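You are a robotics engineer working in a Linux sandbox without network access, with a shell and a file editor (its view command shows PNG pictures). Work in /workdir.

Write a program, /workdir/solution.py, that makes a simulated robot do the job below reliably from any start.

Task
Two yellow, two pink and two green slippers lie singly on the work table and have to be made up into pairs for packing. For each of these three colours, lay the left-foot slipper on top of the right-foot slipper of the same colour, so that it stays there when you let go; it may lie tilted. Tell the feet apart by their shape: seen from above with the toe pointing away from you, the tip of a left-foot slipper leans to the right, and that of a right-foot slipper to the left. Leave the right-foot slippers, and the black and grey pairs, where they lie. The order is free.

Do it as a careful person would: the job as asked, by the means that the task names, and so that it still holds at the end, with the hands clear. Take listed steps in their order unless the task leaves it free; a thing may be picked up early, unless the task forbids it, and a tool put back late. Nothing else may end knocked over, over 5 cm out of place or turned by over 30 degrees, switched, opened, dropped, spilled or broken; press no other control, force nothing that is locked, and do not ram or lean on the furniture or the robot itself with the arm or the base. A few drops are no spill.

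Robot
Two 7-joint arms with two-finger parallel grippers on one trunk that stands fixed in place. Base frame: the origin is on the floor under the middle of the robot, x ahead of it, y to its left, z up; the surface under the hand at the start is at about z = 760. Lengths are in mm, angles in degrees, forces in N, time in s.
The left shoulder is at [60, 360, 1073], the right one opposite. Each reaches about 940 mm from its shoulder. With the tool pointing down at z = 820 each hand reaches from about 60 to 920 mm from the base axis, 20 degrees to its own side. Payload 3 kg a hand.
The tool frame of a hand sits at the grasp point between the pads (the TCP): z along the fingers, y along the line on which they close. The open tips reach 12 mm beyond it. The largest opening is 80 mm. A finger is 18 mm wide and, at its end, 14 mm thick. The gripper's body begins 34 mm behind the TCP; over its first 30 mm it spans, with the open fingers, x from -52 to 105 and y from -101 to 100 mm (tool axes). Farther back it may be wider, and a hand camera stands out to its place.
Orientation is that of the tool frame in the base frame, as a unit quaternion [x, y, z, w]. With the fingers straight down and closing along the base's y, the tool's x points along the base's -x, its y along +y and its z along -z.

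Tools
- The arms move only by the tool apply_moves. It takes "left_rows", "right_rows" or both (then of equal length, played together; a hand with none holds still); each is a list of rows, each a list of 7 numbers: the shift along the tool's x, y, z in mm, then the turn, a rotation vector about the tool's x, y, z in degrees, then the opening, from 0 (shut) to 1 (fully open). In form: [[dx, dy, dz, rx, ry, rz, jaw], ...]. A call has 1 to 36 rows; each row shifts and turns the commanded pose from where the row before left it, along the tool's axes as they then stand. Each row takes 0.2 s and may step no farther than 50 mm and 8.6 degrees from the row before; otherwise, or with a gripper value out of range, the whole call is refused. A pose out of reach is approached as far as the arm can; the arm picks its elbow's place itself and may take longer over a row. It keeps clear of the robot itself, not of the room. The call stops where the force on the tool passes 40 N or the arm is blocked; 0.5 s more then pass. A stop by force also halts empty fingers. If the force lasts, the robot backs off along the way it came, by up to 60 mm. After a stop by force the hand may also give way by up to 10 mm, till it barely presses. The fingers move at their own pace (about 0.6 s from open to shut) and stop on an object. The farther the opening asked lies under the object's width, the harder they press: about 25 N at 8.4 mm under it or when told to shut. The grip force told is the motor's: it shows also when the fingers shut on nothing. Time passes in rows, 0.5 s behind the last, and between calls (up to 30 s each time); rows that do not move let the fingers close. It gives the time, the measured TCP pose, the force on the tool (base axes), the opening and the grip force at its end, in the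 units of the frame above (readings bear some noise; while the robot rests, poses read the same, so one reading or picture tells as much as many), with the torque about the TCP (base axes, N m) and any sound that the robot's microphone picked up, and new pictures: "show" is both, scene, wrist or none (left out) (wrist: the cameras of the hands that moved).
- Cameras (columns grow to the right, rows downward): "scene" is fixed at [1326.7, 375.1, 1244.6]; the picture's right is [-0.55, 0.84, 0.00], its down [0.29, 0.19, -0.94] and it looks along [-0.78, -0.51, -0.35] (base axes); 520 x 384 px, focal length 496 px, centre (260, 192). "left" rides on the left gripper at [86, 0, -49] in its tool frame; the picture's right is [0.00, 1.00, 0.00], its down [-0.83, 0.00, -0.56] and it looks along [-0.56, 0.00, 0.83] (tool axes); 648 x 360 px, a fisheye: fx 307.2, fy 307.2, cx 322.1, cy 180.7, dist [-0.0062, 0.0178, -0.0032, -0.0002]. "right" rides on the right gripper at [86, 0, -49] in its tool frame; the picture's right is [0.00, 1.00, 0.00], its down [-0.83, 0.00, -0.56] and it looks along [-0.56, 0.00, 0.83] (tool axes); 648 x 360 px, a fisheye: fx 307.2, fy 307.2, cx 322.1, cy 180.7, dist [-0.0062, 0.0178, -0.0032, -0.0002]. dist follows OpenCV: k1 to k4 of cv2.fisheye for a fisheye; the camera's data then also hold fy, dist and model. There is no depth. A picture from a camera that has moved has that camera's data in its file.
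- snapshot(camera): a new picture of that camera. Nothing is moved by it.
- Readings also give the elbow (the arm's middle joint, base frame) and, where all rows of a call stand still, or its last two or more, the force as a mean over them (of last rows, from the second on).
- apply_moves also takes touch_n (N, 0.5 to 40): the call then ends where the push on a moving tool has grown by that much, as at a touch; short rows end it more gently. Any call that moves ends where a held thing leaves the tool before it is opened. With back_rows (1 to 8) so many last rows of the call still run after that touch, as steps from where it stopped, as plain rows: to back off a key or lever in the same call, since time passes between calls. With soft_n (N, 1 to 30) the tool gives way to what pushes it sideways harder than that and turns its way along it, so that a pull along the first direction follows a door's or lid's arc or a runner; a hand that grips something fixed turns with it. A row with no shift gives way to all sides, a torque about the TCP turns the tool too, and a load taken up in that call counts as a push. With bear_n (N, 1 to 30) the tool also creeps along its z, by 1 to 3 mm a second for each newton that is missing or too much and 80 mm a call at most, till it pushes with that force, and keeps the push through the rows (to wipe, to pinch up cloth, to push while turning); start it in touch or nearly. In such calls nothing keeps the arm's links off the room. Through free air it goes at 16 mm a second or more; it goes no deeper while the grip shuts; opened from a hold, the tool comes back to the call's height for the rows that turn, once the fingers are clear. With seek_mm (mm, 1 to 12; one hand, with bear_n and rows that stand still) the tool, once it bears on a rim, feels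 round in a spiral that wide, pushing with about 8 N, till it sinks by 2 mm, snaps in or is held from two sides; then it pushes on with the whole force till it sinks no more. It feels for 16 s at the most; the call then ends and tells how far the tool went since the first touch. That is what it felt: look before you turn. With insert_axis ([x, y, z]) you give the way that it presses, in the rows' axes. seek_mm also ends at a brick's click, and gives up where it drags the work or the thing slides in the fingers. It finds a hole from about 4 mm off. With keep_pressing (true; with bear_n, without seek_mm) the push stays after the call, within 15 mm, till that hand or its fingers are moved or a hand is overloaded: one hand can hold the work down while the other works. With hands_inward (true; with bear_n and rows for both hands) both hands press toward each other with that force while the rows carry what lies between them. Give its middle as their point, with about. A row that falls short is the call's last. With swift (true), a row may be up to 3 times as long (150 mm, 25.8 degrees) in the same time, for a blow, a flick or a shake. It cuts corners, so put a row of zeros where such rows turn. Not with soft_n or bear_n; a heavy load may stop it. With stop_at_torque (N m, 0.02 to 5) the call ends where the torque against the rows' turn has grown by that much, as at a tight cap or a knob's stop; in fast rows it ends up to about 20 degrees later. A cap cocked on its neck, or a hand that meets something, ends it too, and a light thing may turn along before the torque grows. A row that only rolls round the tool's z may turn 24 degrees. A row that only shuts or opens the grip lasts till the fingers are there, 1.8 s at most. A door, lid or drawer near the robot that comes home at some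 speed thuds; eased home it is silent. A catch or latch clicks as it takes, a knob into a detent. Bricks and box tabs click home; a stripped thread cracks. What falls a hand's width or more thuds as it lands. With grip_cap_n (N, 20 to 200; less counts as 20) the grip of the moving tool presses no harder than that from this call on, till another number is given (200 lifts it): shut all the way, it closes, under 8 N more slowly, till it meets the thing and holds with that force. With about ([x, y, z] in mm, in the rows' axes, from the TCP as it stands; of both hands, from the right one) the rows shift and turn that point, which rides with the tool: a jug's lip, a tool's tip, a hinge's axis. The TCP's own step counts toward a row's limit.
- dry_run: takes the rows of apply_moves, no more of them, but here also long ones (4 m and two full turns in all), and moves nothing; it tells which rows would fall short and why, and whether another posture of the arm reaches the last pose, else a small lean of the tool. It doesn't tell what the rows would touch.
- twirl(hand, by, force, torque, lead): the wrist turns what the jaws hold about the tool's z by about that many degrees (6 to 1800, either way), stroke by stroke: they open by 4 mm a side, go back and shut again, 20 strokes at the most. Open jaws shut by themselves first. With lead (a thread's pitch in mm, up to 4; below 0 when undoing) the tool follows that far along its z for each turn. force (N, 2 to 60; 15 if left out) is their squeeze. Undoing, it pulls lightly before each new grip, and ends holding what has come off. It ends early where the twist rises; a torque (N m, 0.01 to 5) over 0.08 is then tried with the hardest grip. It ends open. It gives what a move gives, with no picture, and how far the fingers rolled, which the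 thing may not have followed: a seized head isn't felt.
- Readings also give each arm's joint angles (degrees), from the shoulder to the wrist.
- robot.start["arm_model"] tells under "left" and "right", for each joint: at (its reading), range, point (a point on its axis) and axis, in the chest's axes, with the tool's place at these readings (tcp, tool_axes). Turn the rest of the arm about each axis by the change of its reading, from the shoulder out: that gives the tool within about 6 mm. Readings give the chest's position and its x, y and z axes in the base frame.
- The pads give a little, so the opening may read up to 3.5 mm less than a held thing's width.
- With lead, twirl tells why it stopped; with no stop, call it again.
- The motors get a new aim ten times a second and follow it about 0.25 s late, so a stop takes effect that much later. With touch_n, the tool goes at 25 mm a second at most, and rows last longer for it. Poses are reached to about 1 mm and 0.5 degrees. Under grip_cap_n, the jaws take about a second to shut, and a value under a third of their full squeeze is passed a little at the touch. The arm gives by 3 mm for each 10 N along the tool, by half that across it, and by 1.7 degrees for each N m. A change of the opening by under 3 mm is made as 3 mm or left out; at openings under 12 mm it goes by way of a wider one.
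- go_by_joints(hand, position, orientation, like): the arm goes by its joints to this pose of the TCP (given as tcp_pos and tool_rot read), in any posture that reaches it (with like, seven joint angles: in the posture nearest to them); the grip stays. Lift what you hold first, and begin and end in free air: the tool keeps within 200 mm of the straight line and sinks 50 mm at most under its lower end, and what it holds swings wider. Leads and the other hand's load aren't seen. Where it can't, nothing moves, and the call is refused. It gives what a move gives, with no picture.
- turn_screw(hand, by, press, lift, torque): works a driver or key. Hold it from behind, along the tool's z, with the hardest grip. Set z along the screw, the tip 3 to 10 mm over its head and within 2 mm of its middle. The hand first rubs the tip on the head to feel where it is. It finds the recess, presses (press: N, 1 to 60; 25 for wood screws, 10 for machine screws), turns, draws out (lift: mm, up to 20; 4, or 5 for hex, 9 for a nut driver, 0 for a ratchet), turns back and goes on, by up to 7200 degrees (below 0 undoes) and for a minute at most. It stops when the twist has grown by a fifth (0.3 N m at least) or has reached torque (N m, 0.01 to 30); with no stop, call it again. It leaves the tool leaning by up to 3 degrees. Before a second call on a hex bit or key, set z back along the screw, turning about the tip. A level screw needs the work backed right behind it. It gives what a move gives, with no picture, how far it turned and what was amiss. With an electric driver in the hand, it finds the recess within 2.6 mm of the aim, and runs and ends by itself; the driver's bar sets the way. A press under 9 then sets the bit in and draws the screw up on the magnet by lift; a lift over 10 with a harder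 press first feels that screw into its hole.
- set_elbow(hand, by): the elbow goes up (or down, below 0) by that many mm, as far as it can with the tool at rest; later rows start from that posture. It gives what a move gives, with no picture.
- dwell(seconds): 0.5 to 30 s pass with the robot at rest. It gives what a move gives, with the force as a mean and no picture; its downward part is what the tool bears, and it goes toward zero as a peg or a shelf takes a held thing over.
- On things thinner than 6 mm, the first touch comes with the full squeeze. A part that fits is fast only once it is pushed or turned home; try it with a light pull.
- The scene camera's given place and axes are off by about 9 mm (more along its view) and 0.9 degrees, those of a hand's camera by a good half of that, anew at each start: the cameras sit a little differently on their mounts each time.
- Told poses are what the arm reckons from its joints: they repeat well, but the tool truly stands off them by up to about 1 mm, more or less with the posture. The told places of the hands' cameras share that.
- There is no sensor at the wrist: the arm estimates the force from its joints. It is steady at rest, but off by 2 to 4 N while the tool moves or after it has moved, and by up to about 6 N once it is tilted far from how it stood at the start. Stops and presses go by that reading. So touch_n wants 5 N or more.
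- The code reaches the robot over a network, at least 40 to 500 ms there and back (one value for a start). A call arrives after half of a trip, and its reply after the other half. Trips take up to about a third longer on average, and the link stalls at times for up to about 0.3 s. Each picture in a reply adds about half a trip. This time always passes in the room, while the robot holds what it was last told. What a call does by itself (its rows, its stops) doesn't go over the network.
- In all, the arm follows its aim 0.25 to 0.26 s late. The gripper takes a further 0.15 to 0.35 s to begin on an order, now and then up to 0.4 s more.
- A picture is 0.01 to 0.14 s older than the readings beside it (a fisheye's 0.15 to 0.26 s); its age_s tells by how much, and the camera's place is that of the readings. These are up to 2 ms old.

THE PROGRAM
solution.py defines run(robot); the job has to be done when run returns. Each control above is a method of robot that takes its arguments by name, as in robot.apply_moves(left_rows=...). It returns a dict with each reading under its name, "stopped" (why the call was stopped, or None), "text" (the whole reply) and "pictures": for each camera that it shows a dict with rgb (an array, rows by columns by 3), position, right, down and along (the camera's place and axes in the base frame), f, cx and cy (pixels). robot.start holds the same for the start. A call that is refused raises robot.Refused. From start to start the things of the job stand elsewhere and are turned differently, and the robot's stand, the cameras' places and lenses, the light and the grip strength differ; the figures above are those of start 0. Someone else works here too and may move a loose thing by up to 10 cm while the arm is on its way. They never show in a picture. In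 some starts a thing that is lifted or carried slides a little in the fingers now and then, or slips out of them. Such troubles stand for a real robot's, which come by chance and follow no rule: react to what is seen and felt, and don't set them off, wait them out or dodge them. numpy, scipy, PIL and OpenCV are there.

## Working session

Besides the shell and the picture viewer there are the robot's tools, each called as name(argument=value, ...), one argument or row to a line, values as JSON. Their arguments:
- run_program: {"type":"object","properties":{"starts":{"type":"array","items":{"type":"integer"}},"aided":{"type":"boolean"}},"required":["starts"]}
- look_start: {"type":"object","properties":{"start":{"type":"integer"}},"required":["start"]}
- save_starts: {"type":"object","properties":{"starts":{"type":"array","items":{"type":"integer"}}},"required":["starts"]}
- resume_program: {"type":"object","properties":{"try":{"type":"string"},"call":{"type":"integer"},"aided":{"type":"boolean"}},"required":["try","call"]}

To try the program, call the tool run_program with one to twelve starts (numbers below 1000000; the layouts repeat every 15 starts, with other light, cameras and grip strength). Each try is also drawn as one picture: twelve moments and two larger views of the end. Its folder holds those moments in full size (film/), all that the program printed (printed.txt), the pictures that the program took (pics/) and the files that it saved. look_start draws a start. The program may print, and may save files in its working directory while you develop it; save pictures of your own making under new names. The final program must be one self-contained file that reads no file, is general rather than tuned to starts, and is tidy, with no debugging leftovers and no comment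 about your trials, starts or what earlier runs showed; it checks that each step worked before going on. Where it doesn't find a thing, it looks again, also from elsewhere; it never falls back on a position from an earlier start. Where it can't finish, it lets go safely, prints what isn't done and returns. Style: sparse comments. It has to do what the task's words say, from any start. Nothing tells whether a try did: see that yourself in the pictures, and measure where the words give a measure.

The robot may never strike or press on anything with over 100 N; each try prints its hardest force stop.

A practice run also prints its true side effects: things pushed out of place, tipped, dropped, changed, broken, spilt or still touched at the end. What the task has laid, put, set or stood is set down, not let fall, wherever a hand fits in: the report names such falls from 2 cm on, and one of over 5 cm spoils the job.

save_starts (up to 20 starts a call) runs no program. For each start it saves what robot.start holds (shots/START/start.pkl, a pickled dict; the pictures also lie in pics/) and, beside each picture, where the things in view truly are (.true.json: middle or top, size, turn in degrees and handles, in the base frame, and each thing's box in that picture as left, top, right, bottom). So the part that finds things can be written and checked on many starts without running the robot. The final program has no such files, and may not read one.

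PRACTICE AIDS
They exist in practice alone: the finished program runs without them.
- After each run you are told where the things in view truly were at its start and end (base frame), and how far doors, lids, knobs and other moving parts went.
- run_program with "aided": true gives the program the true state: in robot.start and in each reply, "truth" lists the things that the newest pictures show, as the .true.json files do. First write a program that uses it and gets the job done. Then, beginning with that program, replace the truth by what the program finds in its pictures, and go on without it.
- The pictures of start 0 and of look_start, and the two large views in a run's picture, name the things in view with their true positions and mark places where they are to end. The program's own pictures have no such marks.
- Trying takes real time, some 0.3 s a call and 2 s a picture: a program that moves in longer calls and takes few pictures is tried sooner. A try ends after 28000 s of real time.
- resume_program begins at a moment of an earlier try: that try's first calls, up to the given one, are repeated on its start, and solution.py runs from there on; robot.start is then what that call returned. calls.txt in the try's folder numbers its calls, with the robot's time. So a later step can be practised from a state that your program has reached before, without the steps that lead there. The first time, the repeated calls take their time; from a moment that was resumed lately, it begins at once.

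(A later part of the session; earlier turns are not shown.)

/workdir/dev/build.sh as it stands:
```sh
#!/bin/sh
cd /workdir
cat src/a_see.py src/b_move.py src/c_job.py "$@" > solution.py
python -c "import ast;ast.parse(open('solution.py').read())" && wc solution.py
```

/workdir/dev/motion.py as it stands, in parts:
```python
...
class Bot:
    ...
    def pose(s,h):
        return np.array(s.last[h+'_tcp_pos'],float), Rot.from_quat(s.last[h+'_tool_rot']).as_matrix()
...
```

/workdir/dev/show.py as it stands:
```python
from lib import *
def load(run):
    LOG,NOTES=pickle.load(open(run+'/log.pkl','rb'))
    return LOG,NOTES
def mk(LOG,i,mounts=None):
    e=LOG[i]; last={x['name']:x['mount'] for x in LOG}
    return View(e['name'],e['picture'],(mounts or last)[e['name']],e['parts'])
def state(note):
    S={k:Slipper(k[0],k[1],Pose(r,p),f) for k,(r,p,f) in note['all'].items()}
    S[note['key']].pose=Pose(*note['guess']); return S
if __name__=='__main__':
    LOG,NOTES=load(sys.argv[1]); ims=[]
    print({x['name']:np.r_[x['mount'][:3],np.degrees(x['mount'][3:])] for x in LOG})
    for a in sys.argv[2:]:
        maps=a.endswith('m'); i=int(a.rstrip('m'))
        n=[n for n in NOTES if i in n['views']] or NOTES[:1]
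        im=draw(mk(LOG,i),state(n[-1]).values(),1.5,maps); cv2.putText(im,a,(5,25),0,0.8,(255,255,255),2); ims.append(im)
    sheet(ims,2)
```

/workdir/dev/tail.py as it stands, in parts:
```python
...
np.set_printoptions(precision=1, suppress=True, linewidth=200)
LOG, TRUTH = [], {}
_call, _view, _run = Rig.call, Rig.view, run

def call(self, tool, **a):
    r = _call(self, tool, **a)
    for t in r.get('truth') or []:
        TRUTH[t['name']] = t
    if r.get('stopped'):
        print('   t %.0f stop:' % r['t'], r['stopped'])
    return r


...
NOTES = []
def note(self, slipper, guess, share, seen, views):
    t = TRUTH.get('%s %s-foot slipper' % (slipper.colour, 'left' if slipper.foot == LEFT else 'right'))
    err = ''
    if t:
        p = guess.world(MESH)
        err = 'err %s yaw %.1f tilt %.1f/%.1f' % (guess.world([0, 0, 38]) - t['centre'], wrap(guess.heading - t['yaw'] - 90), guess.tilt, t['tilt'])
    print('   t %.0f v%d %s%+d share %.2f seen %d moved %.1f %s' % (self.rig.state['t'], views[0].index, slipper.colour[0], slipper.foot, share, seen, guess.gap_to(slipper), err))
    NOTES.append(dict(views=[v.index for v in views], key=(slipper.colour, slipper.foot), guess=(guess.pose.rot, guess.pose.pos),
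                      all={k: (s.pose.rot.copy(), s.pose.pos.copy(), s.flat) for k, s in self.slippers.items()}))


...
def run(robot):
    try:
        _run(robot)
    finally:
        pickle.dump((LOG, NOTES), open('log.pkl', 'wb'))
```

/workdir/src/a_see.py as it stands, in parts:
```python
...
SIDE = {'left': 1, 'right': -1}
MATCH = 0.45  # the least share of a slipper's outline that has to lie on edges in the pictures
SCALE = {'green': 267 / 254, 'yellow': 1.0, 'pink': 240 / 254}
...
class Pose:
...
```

View /workdir/runs/010_start1/film.png

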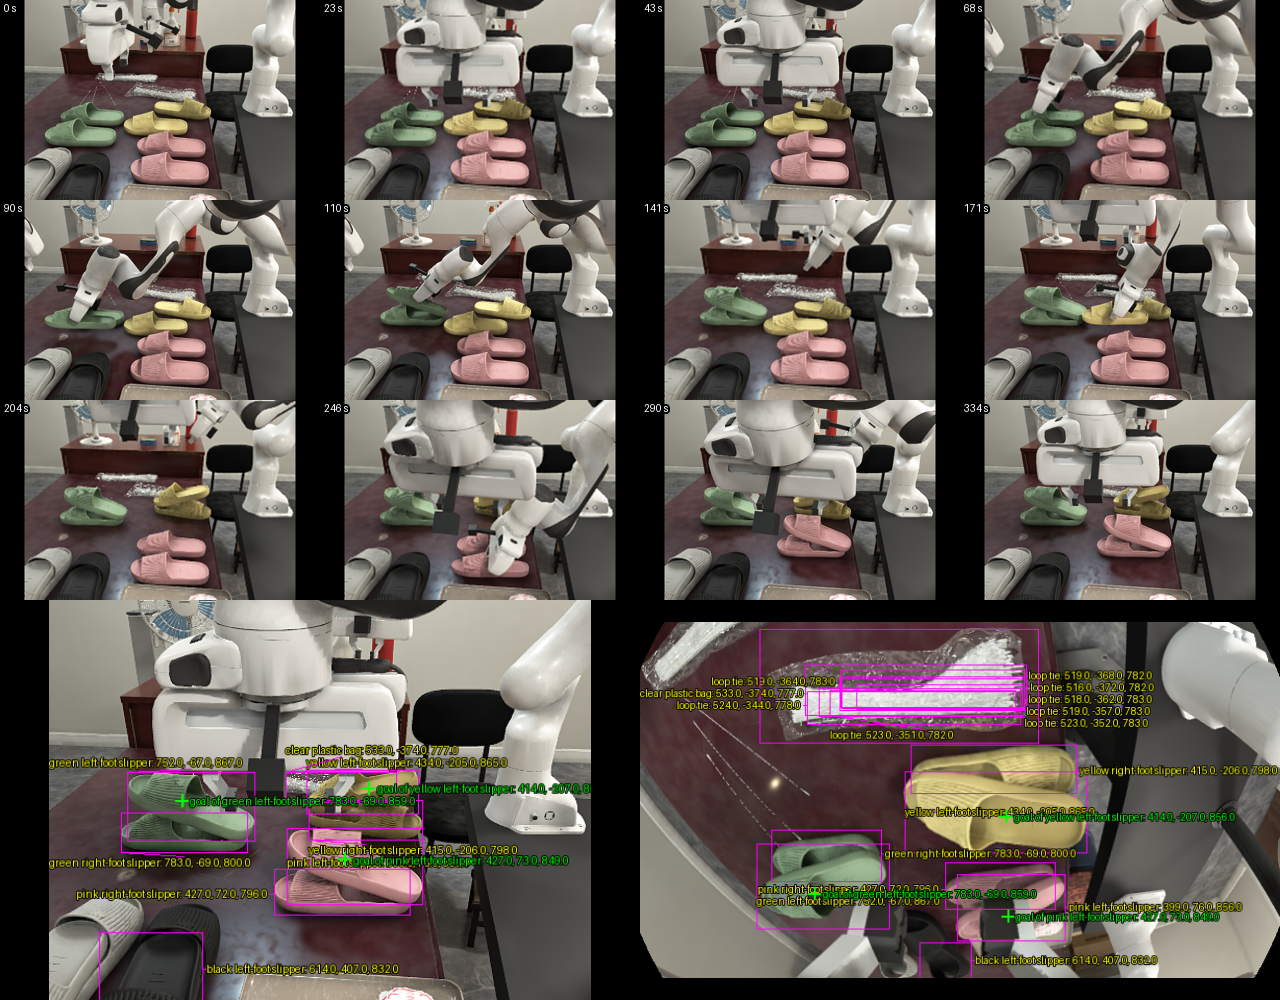

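```bash
cd /workdir && grep -v "^   t .* v[0-9]* [gy][-+]" runs/010_start0/printed.txt | cut -c1-150 | head -48; grep -E "stack|off|stop|^[a-z]" runs/010_start1/printed.txt | cut -c1-110; python dev/show.py runs/010_start0 147 148 148m 149 149m 143m
```

```text
green right -1 30 1 0
   off 53.48304404725826 160.88066513965373 14.639201327868477 0.3028045716230556
   off 4.498783876131537 1.3879056046228158 15.754974081916032 0.308928954000235
   t 97 stop: stopped in row 6 (right hand): the force on the tool changed by as much as was asked; the commanded pose now lies on the row's line, as 
   off 0.2546636644062268 0.4908270610146843 3.8579980737570168 0.31001810429201043
   stack [-27.3   6.   98.4] [ -1.6 -19.4  -0.6]
yellow left 1 30 1 14
   off 44.13017905784352 100.52476764718428 42.02304391840107 0.29402090405796455
   off 5.657770476246242 0.011366594151979825 17.330669753237885 0.3006036917531009
   t 171 stop: stopped in row 6 (left hand): the force on the tool changed by as much as was asked; the commanded pose now lies on the row's line, as 
   off 3.417244968787486 0.7622000134834366 4.004166130379531 0.2992939152856909
   stack [-31.    6.4  93. ] [  1.2 -19.2  -2. ]
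pink right -1 30 1 12
   t 201 v43 p+1 share 0.64 seen 294 moved 1.0 err [-0.8 -0.9  0.1] yaw 0.2 tilt 0.0/0.0
   t 201 v43 p-1 share 0.64 seen 274 moved 1.4 err [-1.  -1.2 -0.2] yaw 0.4 tilt 0.0/0.0
   t 211 v45 p+1 share 0.59 seen 253 moved 1.2 err [-1.9 -0.9 -0.2] yaw 0.2 tilt 0.0/0.0
   t 211 v45 p-1 share 0.55 seen 170 moved 1.4 err [-2.  -0.6 -0.1] yaw 0.6 tilt 0.0/0.0
   t 218 v47 p+1 share 0.48 seen 220 moved 0.5 err [-2.3 -0.8 -0.5] yaw 0.1 tilt 0.0/0.0
   t 218 v47 p-1 share 0.54 seen 141 moved 2.2 err [-2.7  0.  -0.2] yaw -0.1 tilt 0.0/0.0
   t 231 v49 p+1 share 0.71 seen 210 moved 10.7 err [-1.3 -3.  -2.3] yaw 2.4 tilt 2.3/0.0
   t 231 v49 p-1 share 0.58 seen 194 moved 1.6 err [-2.3 -0.9 -0.2] yaw -0.3 tilt 0.0/0.0
   off 41.64176319994587 107.62938192851418 39.42142197063697 0.30135127963914593
   t 243 v52 p+1 share 0.72 seen 182 moved 3.9 err [-0.7 -1.5 -1.4] yaw 1.9 tilt 19.1/19.0
   t 243 v52 p-1 share 0.42 seen 205 moved 3.3 err [-1.5 -2.6 -0.1] yaw 0.4 tilt 0.0/0.0
   t 243 v52 p-1 share 0.42 seen 205 moved 3.3 err [-1.5 -2.6 -0.1] yaw 0.4 tilt 0.0/0.0
   t 258 stop: stopped in row 10 (right hand): the force on the tool changed by as much as was asked; the commanded pose now lies on the row's line, a
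a pink slipper is not where it was expected
   t 304 v55 p-1 share 0.73 seen 606 moved 2.5 err [-0.7 -1.7 -0.2] yaw -0.4 tilt 0.0/0.0
   t 304 v55 p+1 share 0.73 seen 601 moved 5.3 err [-0.3 -1.2 -0.4] yaw 0.4 tilt 0.6/0.0
pink right -1 30 1 13
   t 316 v62 p+1 share 0.65 seen 297 moved 1.5 err [-0.8 -0.5  0. ] yaw 0.4 tilt 0.0/0.0
   t 316 v62 p-1 share 0.63 seen 281 moved 1.3 err [-0.9 -1.2 -0.2] yaw -0.1 tilt 0.0/0.0
   t 326 v64 p+1 share 0.60 seen 255 moved 1.2 err [-1.9 -0.6 -0.2] yaw 0.4 tilt 0.0/0.0
   t 326 v64 p-1 share 0.56 seen 174 moved 1.2 err [-1.8 -0.8 -0.1] yaw 0.1 tilt 0.0/0.0
   t 333 v66 p+1 share 0.51 seen 222 moved 0.6 err [-2.3 -0.3 -0.5] yaw 0.3 tilt 0.0/0.0
   t 333 v66 p-1 share 0.54 seen 145 moved 1.6 err [-2.5 -0.1 -0.2] yaw -0.2 tilt 0.0/0.0
   t 346 v68 p+1 share 0.72 seen 209 moved 11.7 err [-1.1 -1.9 -2.1] yaw 1.8 tilt 0.5/2.0
   t 346 v68 p-1 share 0.59 seen 193 moved 2.5 err [-2.9 -0.4 -0.2] yaw -0.8 tilt 0.0/0.0
   off 42.3134585102259 105.78573808982267 39.68795318360503 0.297483350400919
   t 358 v71 p+1 share 0.73 seen 181 moved 1.7 err [-1.  -1.3 -1. ] yaw 0.9 tilt 19.1/19.0
   t 358 v71 p-1 share 0.36 seen 201 moved 1.7 err [-2.7 -2.  -0.1] yaw -0.7 tilt 0.0/0.0
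   t 358 v71 p-1 share 0.36 seen 201 moved 1.7 err [-2.7 -2.  -0.1] yaw -0.7 tilt 0.0/0.0
   t 374 stop: stopped in row 10 (right hand): the force on the tool changed by as much as was asked; the commanded pose now lies on the row's line, a
a pink slipper is not where it was expected
   t 419 v74 p-1 share 0.76 seen 598 moved 2.5 err [-0.6 -2.2 -0.1] yaw 0.1 tilt 0.0/0.0
   t 419 v74 p+1 share 0.72 seen 602 moved 2.9 err [-0.6 -1.5 -0.3] yaw 0.4 tilt 0.8/0.0
pink right -1 30 1 13
   t 430 v81 p+1 share 0.65 seen 293 moved 1.6 err [-1.2 -0.6  0. ] yaw 0.4 tilt 0.0/0.0
green right -1 30 1 0
   off 5.307193947390427 134.84744944212378 33.39337842365609 0.3460895213345228
   off 3.8849844128473556 1.24875152016169 14.410768857807966 0.34392668070418214
   t 107 stop: stopped in row 6 (right hand): the force on the tool changed by as much as was asked; the comma
   off 1.960008637871912 0.41653173902983553 4.493214800902592 0.33634619519870923
   stack [-29.    5.3  98.5] [ -2.1 -19.7  -0.3]
yellow right 1 30 -1 2
   off 79.3867214688583 173.26492477243556 15.280700070038392 0.3267281910599693
   off 6.135725876688241 2.28444539007549 13.683797505390316 0.31742656956101034
   off 2.275082925017557 0.5128307274506767 6.272962522390117 0.31304459292364994
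   stack [-16.3  -0.1  97.9] [179.8  19.   -2.7]
pink right -1 30 1 1
   off 6.327846399022945 121.78399374180586 25.06694530491552 0.33178354841263324
   off 3.062696295720997 0.4069387934088766 15.521006680970686 0.33120806069271364
   t 272 stop: stopped in row 6 (right hand): the force on the tool changed by as much as was asked; the comma
   off 1.4300513164231745 0.3629541286907312 3.399356609752658 0.3275212869177225
   stack [-25.    5.7  88.5] [ -1.2 -19.5  -1.2]
green pair: done
yellow pair: done
pink pair: done
{'left': array([-0.6 , -0.76,  1.84,  0.31,  0.27,  0.1 ]), 'right': array([-1.38,  0.65, -3.03,  0.42,  0.31, -0.05]), 'scene': array([-0.9 ,  5.42, -0.83, -0.37,  0.65, -0.9 ])}
```

View /workdir/tmp/a.png

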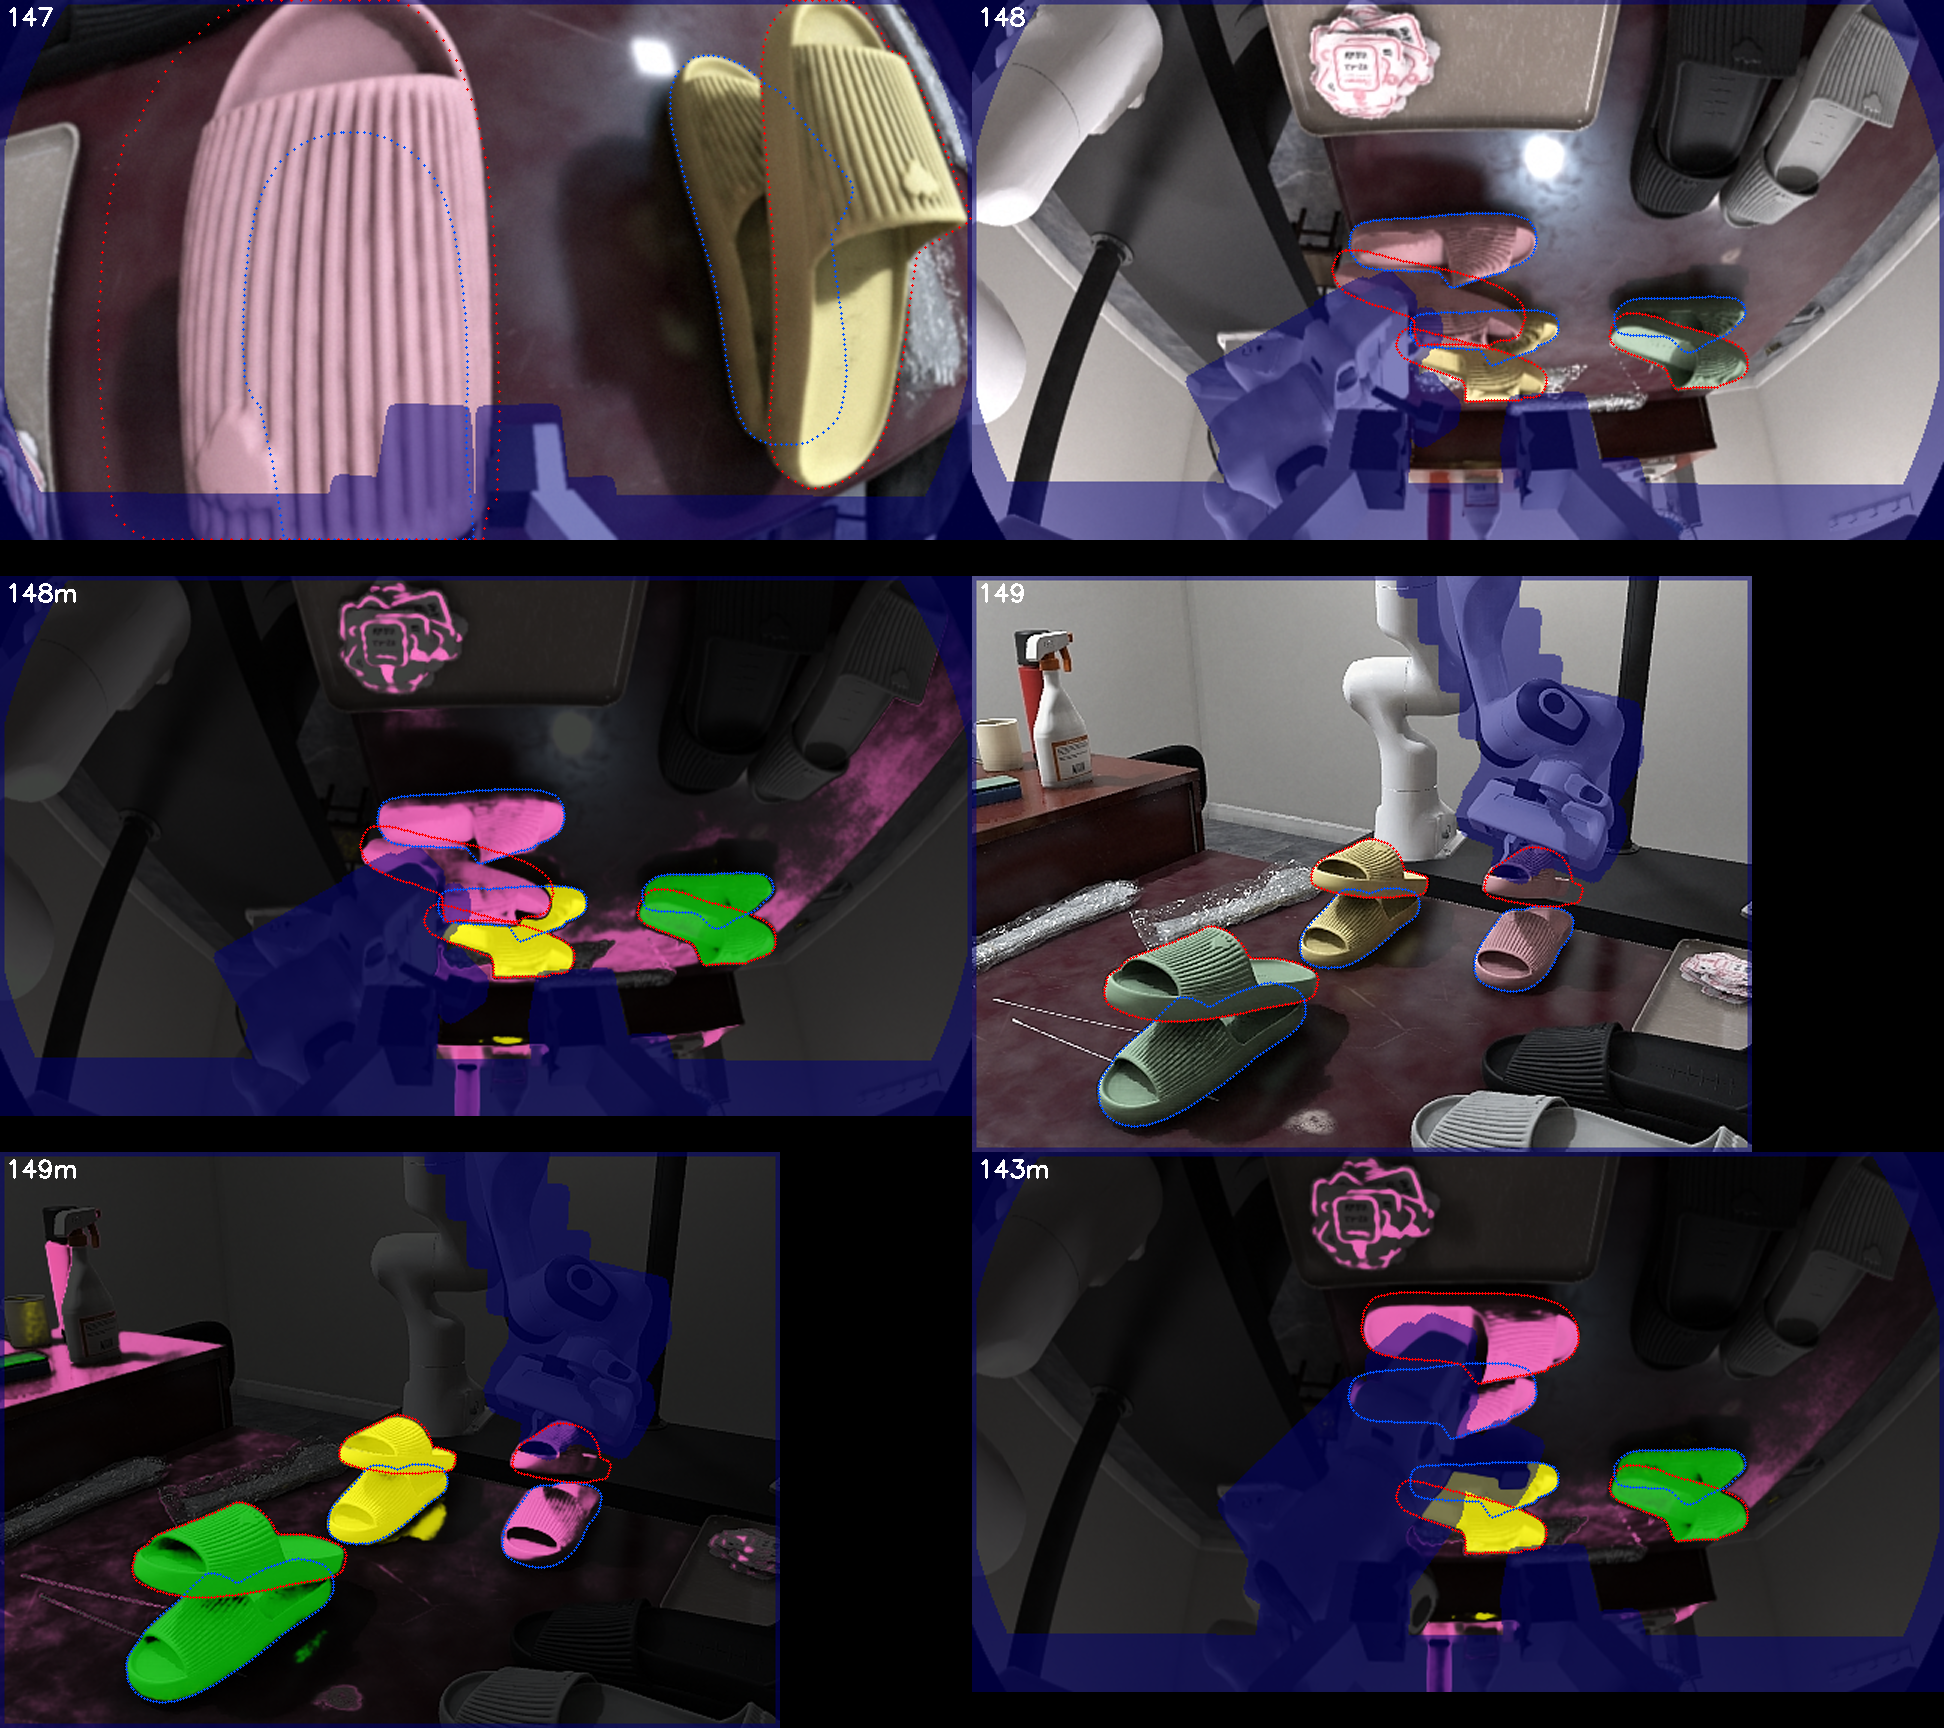

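```bash
cd /workdir && df -h . | tail -1 && du -sh runs/010_start* && python - <<'EOF'
def rep(a,b):
    global s
    assert s.count(a)==1,(s.count(a),a)
    s=s.replace(a,b)
p='dev/tail.py'; s=open(p).read()
rep("all={k: (s.pose.rot.copy(), s.pose.pos.copy(), s.flat) for k, s in self.slippers.items()}))","all={k: (s.pose.rot.copy(), s.pose.pos.copy(), s.flat) for k, s in self.slippers.items()}, share=share,\n                      jaws={k: (s.jaws.rot, s.jaws.pos, (guess if s is slipper else s).squash) for k, s in self.slippers.items() if s.jaws}))")
rep("    print('   t %.0f v%d","    say('   t %.0f v%d")
rep("        print('   t %.0f stop:' % r['t'], r['stopped'])","        say('   t %.0f stop:' % r['t'], r['stopped'])")
rep("LOG, TRUTH = [], {}\n","""LOG, TRUTH, SAID = [], {}, []
_print = print


def say(*a):
    SAID.append(' '.join(('%.1f' % x if abs(x) > 1 else '%.2f' % x) if isinstance(x, float) else str(x) for x in a))


def print(*a):
    say(*a)
    if not str(a[0]).startswith('  '):
        _print(SAID[-1])


""")
rep("        pickle.dump((LOG, NOTES), open('log.pkl', 'wb'))","        pickle.dump((LOG, NOTES), open('log.pkl', 'wb'))\n        open('said.txt', 'w').write('\\n'.join(SAID) + '\\n')")
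open(p,'w').write(s)
p='dev/show.py'; s=open(p).read()
rep("    S[note['key']].pose=Pose(*note['guess']); return S","    for k,(r,p,q) in note.get('jaws',{}).items(): S[k].jaws=Pose(r,p); S[k].squash=q\n    S[note['key']].pose=Pose(*note['guess']); return S")
open(p,'w').write(s)
p='src/a_see.py'; s=open(p).read()
rep("MATCH = 0.45","MATCH = 0.3")
open(p,'w').write(s)
EOF
dev/build.sh dev/tail.py
```

```text
/dev/vda        252G  2.1G   80G   3% /
159M	runs/010_start0
73M	runs/010_start1
 1094  5934 48845 solution.py
```

run_program(
  starts=[2,3,4,7,9,14],
  aided=true,
)

```text
start 2: the program ran to its end; ended at 319 s after 194 calls; force stops 0; side effects: none; picture: runs/011_start2/film.png
truly, at the start (base frame, mm): yellow left-foot slipper middle [429.0, -144.0, 798.0], turned -89.0 degrees; yellow right-foot slipper middle [385.0, -278.0, 798.0], turned 85.0 degrees; pink left-foot slipper middle [369.0, 111.0, 796.0], turned -92.0 degrees; pink right-foot slipper middle [365.0, -15.0, 796.0], turned -92.0 degrees; green left-foot slipper middle [704.0, -59.0, 800.0], turned -92.0 degrees; green right-foot slipper middle [700.0, -200.0, 800.0], turned -92.0 degrees; loop tie middle [408.0, -448.0, 783.0]; loop tie middle [407.0, -447.0, 782.0]; loop tie middle [403.0, -453.0, 783.0]; loop tie middle [409.0, -441.0, 778.0]; loop tie middle [401.0, -457.0, 783.0]; loop tie middle [401.0, -459.0, 783.0]; loop tie middle [406.0, -436.0, 776.0]; loop tie middle [401.0, -463.0, 782.0]; loop tie middle [397.0, -467.0, 782.0]; clear plastic bag middle [414.0, -471.0, 777.0]
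truly, at the end (base frame, mm): yellow left-foot slipper middle [402.0, -284.0, 865.0], turned -93.0 degrees; yellow right-foot slipper middle [385.0, -277.0, 798.0], turned 84.0 degrees; pink left-foot slipper middle [337.0, -8.0, 855.0], turned -94.0 degrees; pink right-foot slipper middle [366.0, -15.0, 796.0], turned -92.0 degrees; green left-foot slipper middle [669.0, -194.0, 867.0], turned -94.0 degrees; green right-foot slipper middle [700.0, -200.0, 800.0], turned -92.0 degrees; loop tie middle [408.0, -448.0, 783.0]; loop tie middle [407.0, -447.0, 782.0]; loop tie middle [403.0, -453.0, 783.0]; loop tie middle [401.0, -457.0, 783.0]; loop tie middle [401.0, -459.0, 783.0]; loop tie middle [409.0, -441.0, 778.0]; loop tie middle [401.0, -463.0, 782.0]; loop tie middle [406.0, -436.0, 776.0]; loop tie middle [397.0, -467.0, 782.0]; clear plastic bag middle [414.0, -471.0, 777.0]
green right -1 30 1 0
yellow left 1 30 -1 4
the left hand fell short of its goal
pink right -1 30 1 3
green pair: done
yellow pair: done
pink pair: done

start 3: the program ran to its end; ended at 292 s after 203 calls; force stops 0; side effects: none; picture: runs/011_start3/film.png
truly, at the start (base frame, mm): yellow left-foot slipper middle [472.0, -188.0, 798.0], turned -88.0 degrees; yellow right-foot slipper middle [445.0, -337.0, 798.0], turned 101.0 degrees; pink left-foot slipper middle [411.0, 67.0, 796.0], turned -91.0 degrees; pink right-foot slipper middle [368.0, -60.0, 796.0], turned -89.0 degrees; green left-foot slipper middle [747.0, -102.0, 800.0], turned -91.0 degrees; green right-foot slipper middle [783.0, -270.0, 800.0], turned 108.0 degrees; black right-foot slipper middle [643.0, 138.0, 801.0], turned -175.0 degrees; hang tag middle [332.0, 177.0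, 766.0], turned -43.0 degrees; hang tag middle [343.0, 204.0, 773.0], turned -126.0 degrees; hang tag middle [325.0, 192.0, 774.0], turned -6.0 degrees; hang tag middle [350.0, 203.0, 765.0], turned 80.0 degrees; hang tag middle [344.0, 212.0, 772.0], turned 63.0 degrees; hang tag middle [328.0, 203.0, 775.0], turned -60.0 degrees; hang tag middle [323.0, 173.0, 764.0], turned -100.0 degrees; black left-foot slipper middle [634.0, 250.0, 832.0], turned 5.0 degrees; hang tag middle [322.0, 204.0, 778.0], turned -115.0 degrees
truly, at the end (base frame, mm): yellow left-foot slipper middle [463.0, -331.0, 865.0], turned -78.0 degrees; yellow right-foot slipper middle [445.0, -337.0, 798.0], turned 101.0 degrees; pink left-foot slipper middle [340.0, -48.0, 855.0], turned -91.0 degrees; pink right-foot slipper middle [368.0, -59.0, 796.0], turned -89.0 degrees; green left-foot slipper middle [799.0, -264.0, 871.0], turned -72.0 degrees; green right-foot slipper middle [782.0, -269.0, 800.0], turned 108.0 degrees; loop tie middle [453.0, -491.0, 782.0]; loop tie middle [453.0, -492.0, 783.0]; loop tie middle [448.0, -497.0, 783.0]; loop tie middle [454.0, -485.0, 778.0]; loop tie middle [446.0, -501.0, 783.0]; loop tie middle [451.0, -480.0, 776.0]; loop tie middle [447.0, -503.0, 783.0]; loop tie middle [446.0, -507.0, 782.0]; loop tie middle [443.0, -511.0, 782.0]; clear plastic bag middle [459.0, -515.0, 777.0]
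green right -1 30 -1 0
yellow right 1 30 -1 3
pink left -1 30 1 12
green pair: done
yellow pair: done
pink pair: done

start 4: the program ran to its end; ended at 251 s after 170 calls; force stops 0; side effects: none; picture: runs/011_start4/film.png
truly, at the start (base frame, mm): yellow left-foot slipper middle [452.0, -58.0, 798.0], turned -91.0 degrees; yellow right-foot slipper middle [406.0, -159.0, 798.0], turned -95.0 degrees; pink left-foot slipper middle [403.0, 199.0, 796.0], turned -94.0 degrees; pink right-foot slipper middle [394.0, 73.0, 796.0], turned -94.0 degrees; green left-foot slipper middle [730.0, 15.0, 800.0], turned -94.0 degrees; green right-foot slipper middle [791.0, -126.0, 800.0], turned 84.0 degrees; black right-foot slipper middle [638.0, 260.0, 801.0], turned -178.0 degrees; black left-foot slipper middle [634.0, 372.0, 832.0], turned 2.0 degrees; hang tag middle [341.0, 339.0, 773.0], turned -129.0 degrees; hang tag middle [342.0, 348.0, 772.0], turned 61.0 degrees; hang tag middle [329.0, 313.0, 766.0], turned -46.0 degrees; hang tag middle [348.0, 338.0, 765.0], turned 78.0 degrees; hang tag middle [322.0, 328.0, 774.0], turned -9.0 degrees; hang tag middle [326.0, 339.0, 775.0], turned -62.0 degrees; hang tag middle [353.0, 349.0, 766.0], turned -120.0 degrees; hang tag middle [320.0, 340.0, 778.0], turned -117.0 degrees
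truly, at the end (base frame, mm): yellow left-foot slipper middle [375.0, -148.0, 860.0], turned -95.0 degrees; yellow right-foot slipper middle [406.0, -160.0, 798.0], turned -95.0 degrees; pink left-foot slipper middle [365.0, 80.0, 855.0], turned -96.0 degrees; pink right-foot slipper middle [394.0, 73.0, 796.0], turned -94.0 degrees; green left-foot slipper middle [809.0, -129.0, 871.0], turned -96.0 degrees; green right-foot slipper middle [791.0, -126.0, 801.0], turned 84.0 degrees; loop tie middle [412.0, -370.0, 783.0]; loop tie middle [412.0, -372.0, 783.0]; loop tie middle [414.0, -366.0, 783.0]; loop tie middle [412.0, -376.0, 782.0]; loop tie middle [419.0, -361.0, 783.0]; loop tie middle [419.0, -360.0, 782.0]; loop tie middle [408.0, -380.0, 782.0]; clear plastic bag middle [425.0, -384.0, 777.0]; loop tie middle [421.0, -354.0, 778.0]; loop tie middle [418.0, -349.0, 776.0]
truly, parts that move: spray bottle trigger turns from 0 (shut) to 20 (open) degrees: -0 at the start, -0 to -0 on the way, -0 at the end
green right -1 30 -1 0
yellow left 1 30 1 13
pink right -1 30 1 1
green pair: done
yellow pair: done
pink pair: done

start 7: the program ran to its end; ended at 384 s after 215 calls; force stops 0; side effects: none; picture: runs/011_start7/film.png
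truly, at the start (base frame, mm): yellow left-foot slipper middle [483.0, -5.0, 798.0], turned -81.0 degrees; yellow right-foot slipper middle [456.0, -113.0, 798.0], turned -85.0 degrees; pink left-foot slipper middle [390.0, 239.0, 796.0], turned -84.0 degrees; pink right-foot slipper middle [403.0, 114.0, 796.0], turned -84.0 degrees; green left-foot slipper middle [800.0, 126.0, 800.0], turned 101.0 degrees; green right-foot slipper middle [848.0, -46.0, 801.0], turned 114.0 degrees; black right-foot slipper middle [610.0, 340.0, 801.0], turned -168.0 degrees; black left-foot slipper middle [587.0, 450.0, 832.0], turned 12.0 degrees; grey right-foot slipper middle [753.0, 338.0, 800.0], turned -177.0 degrees; grey left-foot slipper middle [748.0, 445.0, 829.0], turned 3.0 degrees; loop tie middle [504.0, -309.0, 782.0]; loop tie middle [504.0, -310.0, 783.0]; loop tie middle [500.0, -315.0, 783.0]; loop tie middle [505.0, -302.0, 778.0]; loop tie middle [499.0, -319.0, 783.0]; loop tie middle [501.0, -298.0, 776.0]
truly, at the end (base frame, mm): yellow left-foot slipper middle [426.0, -110.0, 861.0], turned -85.0 degrees; yellow right-foot slipper middle [456.0, -114.0, 798.0], turned -85.0 degrees; pink left-foot slipper middle [375.0, 115.0, 856.0], turned -86.0 degrees; pink right-foot slipper middle [404.0, 114.0, 796.0], turned -84.0 degrees; green left-foot slipper middle [864.0, -39.0, 871.0], turned -67.0 degrees; green right-foot slipper middle [847.0, -46.0, 800.0], turned 114.0 degrees; loop tie middle [497.0, -330.0, 782.0]; black left-foot slipper middle [587.0, 450.0, 832.0], turned 12.0 degrees; loop tie middle [500.0, -326.0, 782.0]; loop tie middle [500.0, -321.0, 783.0]; loop tie middle [499.0, -319.0, 783.0]; loop tie middle [500.0, -315.0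, 783.0]; loop tie middle [504.0, -310.0, 783.0]; loop tie middle [504.0, -309.0, 782.0]; clear plastic bag middle [514.0, -331.0, 777.0]; loop tie middle [505.0, -302.0, 778.0]
green left -1 10 0 34
green right -1 50 -1 6
yellow left 1 30 1 12
pink right -1 30 1 1
green pair: done
yellow pair: done
pink pair: done

start 9: the program ran to its end; ended at 234 s after 131 calls; force stops 0; side effects: none; picture: runs/011_start9/film.png
truly, at the start (base frame, mm): yellow left-foot slipper middle [502.0, -209.0, 798.0], turned -92.0 degrees; yellow right-foot slipper middle [455.0, -309.0, 798.0], turned -96.0 degrees; pink left-foot slipper middle [456.0, 48.0, 796.0], turned -95.0 degrees; pink right-foot slipper middle [445.0, -77.0, 796.0], turned -95.0 degrees; green left-foot slipper middle [781.0, -139.0, 800.0], turned -95.0 degrees; green right-foot slipper middle [884.0, -309.0, 800.0], turned -85.0 degrees; loop tie middle [466.0, -512.0, 783.0]; loop tie middle [465.0, -511.0, 782.0]; loop tie middle [460.0, -516.0, 783.0]; loop tie middle [459.0, -521.0, 783.0]; loop tie middle [459.0, -523.0, 783.0]; loop tie middle [458.0, -527.0, 782.0]; loop tie middle [468.0, -505.0, 778.0]; loop tie middle [455.0, -530.0, 782.0]; loop tie middle [465.0, -500.0, 776.0]; black right-foot slipper middle [691.0, 107.0, 801.0], turned -179.0 degrees
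truly, at the end (base frame, mm): yellow left-foot slipper middle [424.0, -302.0, 860.0], turned -96.0 degrees; yellow right-foot slipper middle [456.0, -310.0, 798.0], turned -96.0 degrees; pink left-foot slipper middle [456.0, 48.0, 796.0], turned -95.0 degrees; pink right-foot slipper middle [445.0, -77.0, 796.0], turned -95.0 degrees; green left-foot slipper middle [853.0, -305.0, 867.0], turned -87.0 degrees; green right-foot slipper middle [884.0, -309.0, 800.0], turned -85.0 degrees; loop tie middle [465.0, -500.0, 776.0]; loop tie middle [468.0, -505.0, 778.0]; loop tie middle [465.0, -511.0, 782.0]; loop tie middle [466.0, -512.0, 783.0]; loop tie middle [460.0, -516.0, 783.0]; loop tie middle [459.0, -521.0, 783.0]; loop tie middle [459.0, -523.0, 783.0]; tie bundle middle [457.0, -518.0, 772.0]; loop tie middle [458.0, -527.0, 782.0]; loop tie middle [455.0, -530.0, 782.0]
green right -1 30 1 0
yellow left 1 30 1 16
a yellow slipper has been moved
yellow left 1 30 1 9
the left hand fell short of its goal
the left hand fell short of its goal
green pair: done
yellow pair: done
pink pair: NOT done

start 14: the program ran to its end; ended at 269 s after 175 calls; force stops 0; side effects: none; picture: runs/011_start14/film.png
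truly, at the start (base frame, mm): yellow left-foot slipper middle [524.0, -122.0, 798.0], turned -81.0 degrees; yellow right-foot slipper middle [496.0, -230.0, 798.0], turned -85.0 degrees; pink left-foot slipper middle [432.0, 122.0, 796.0], turned -84.0 degrees; pink right-foot slipper middle [445.0, -3.0, 796.0], turned -84.0 degrees; green left-foot slipper middle [786.0, -2.0, 800.0], turned -84.0 degrees; green right-foot slipper middle [881.0, -119.0, 800.0], turned 93.0 degrees; black left-foot slipper middle [630.0, 333.0, 832.0], turned 12.0 degrees; black right-foot slipper middle [653.0, 223.0, 801.0], turned -168.0 degrees; loop tie middle [544.0, -426.0, 782.0]; loop tie middle [544.0, -427.0, 783.0]; loop tie middle [545.0, -419.0, 778.0]; loop tie middle [541.0, -415.0, 776.0]; loop tie middle [540.0, -432.0, 783.0]; loop tie middle [539.0, -437.0, 783.0]; loop tie middle [539.0, -439.0, 783.0]; loop tie middle [539.0, -443.0, 782.0]
truly, at the end (base frame, mm): yellow left-foot slipper middle [466.0, -226.0, 861.0], turned -85.0 degrees; yellow right-foot slipper middle [497.0, -231.0, 798.0], turned -85.0 degrees; pink left-foot slipper middle [416.0, -5.0, 855.0], turned -85.0 degrees; pink right-foot slipper middle [445.0, -3.0, 796.0], turned -84.0 degrees; green left-foot slipper middle [903.0, -122.0, 870.0], turned -89.0 degrees; green right-foot slipper middle [881.0, -119.0, 800.0], turned 93.0 degrees; loop tie middle [540.0, -432.0, 783.0]; loop tie middle [539.0, -437.0, 783.0]; loop tie middle [544.0, -427.0, 783.0]; loop tie middle [544.0, -426.0, 782.0]; loop tie middle [539.0, -439.0, 783.0]; loop tie middle [539.0, -443.0, 782.0]; loop tie middle [536.0, -447.0, 782.0]; loop tie middle [545.0, -419.0, 778.0]; loop tie middle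 [541.0, -415.0, 776.0]; clear plastic bag middle [554.0, -449.0, 777.0]
green right -1 50 -1 13
yellow left 1 30 1 15
pink right -1 30 1 2
green pair: done
yellow pair: done
pink pair: done
```

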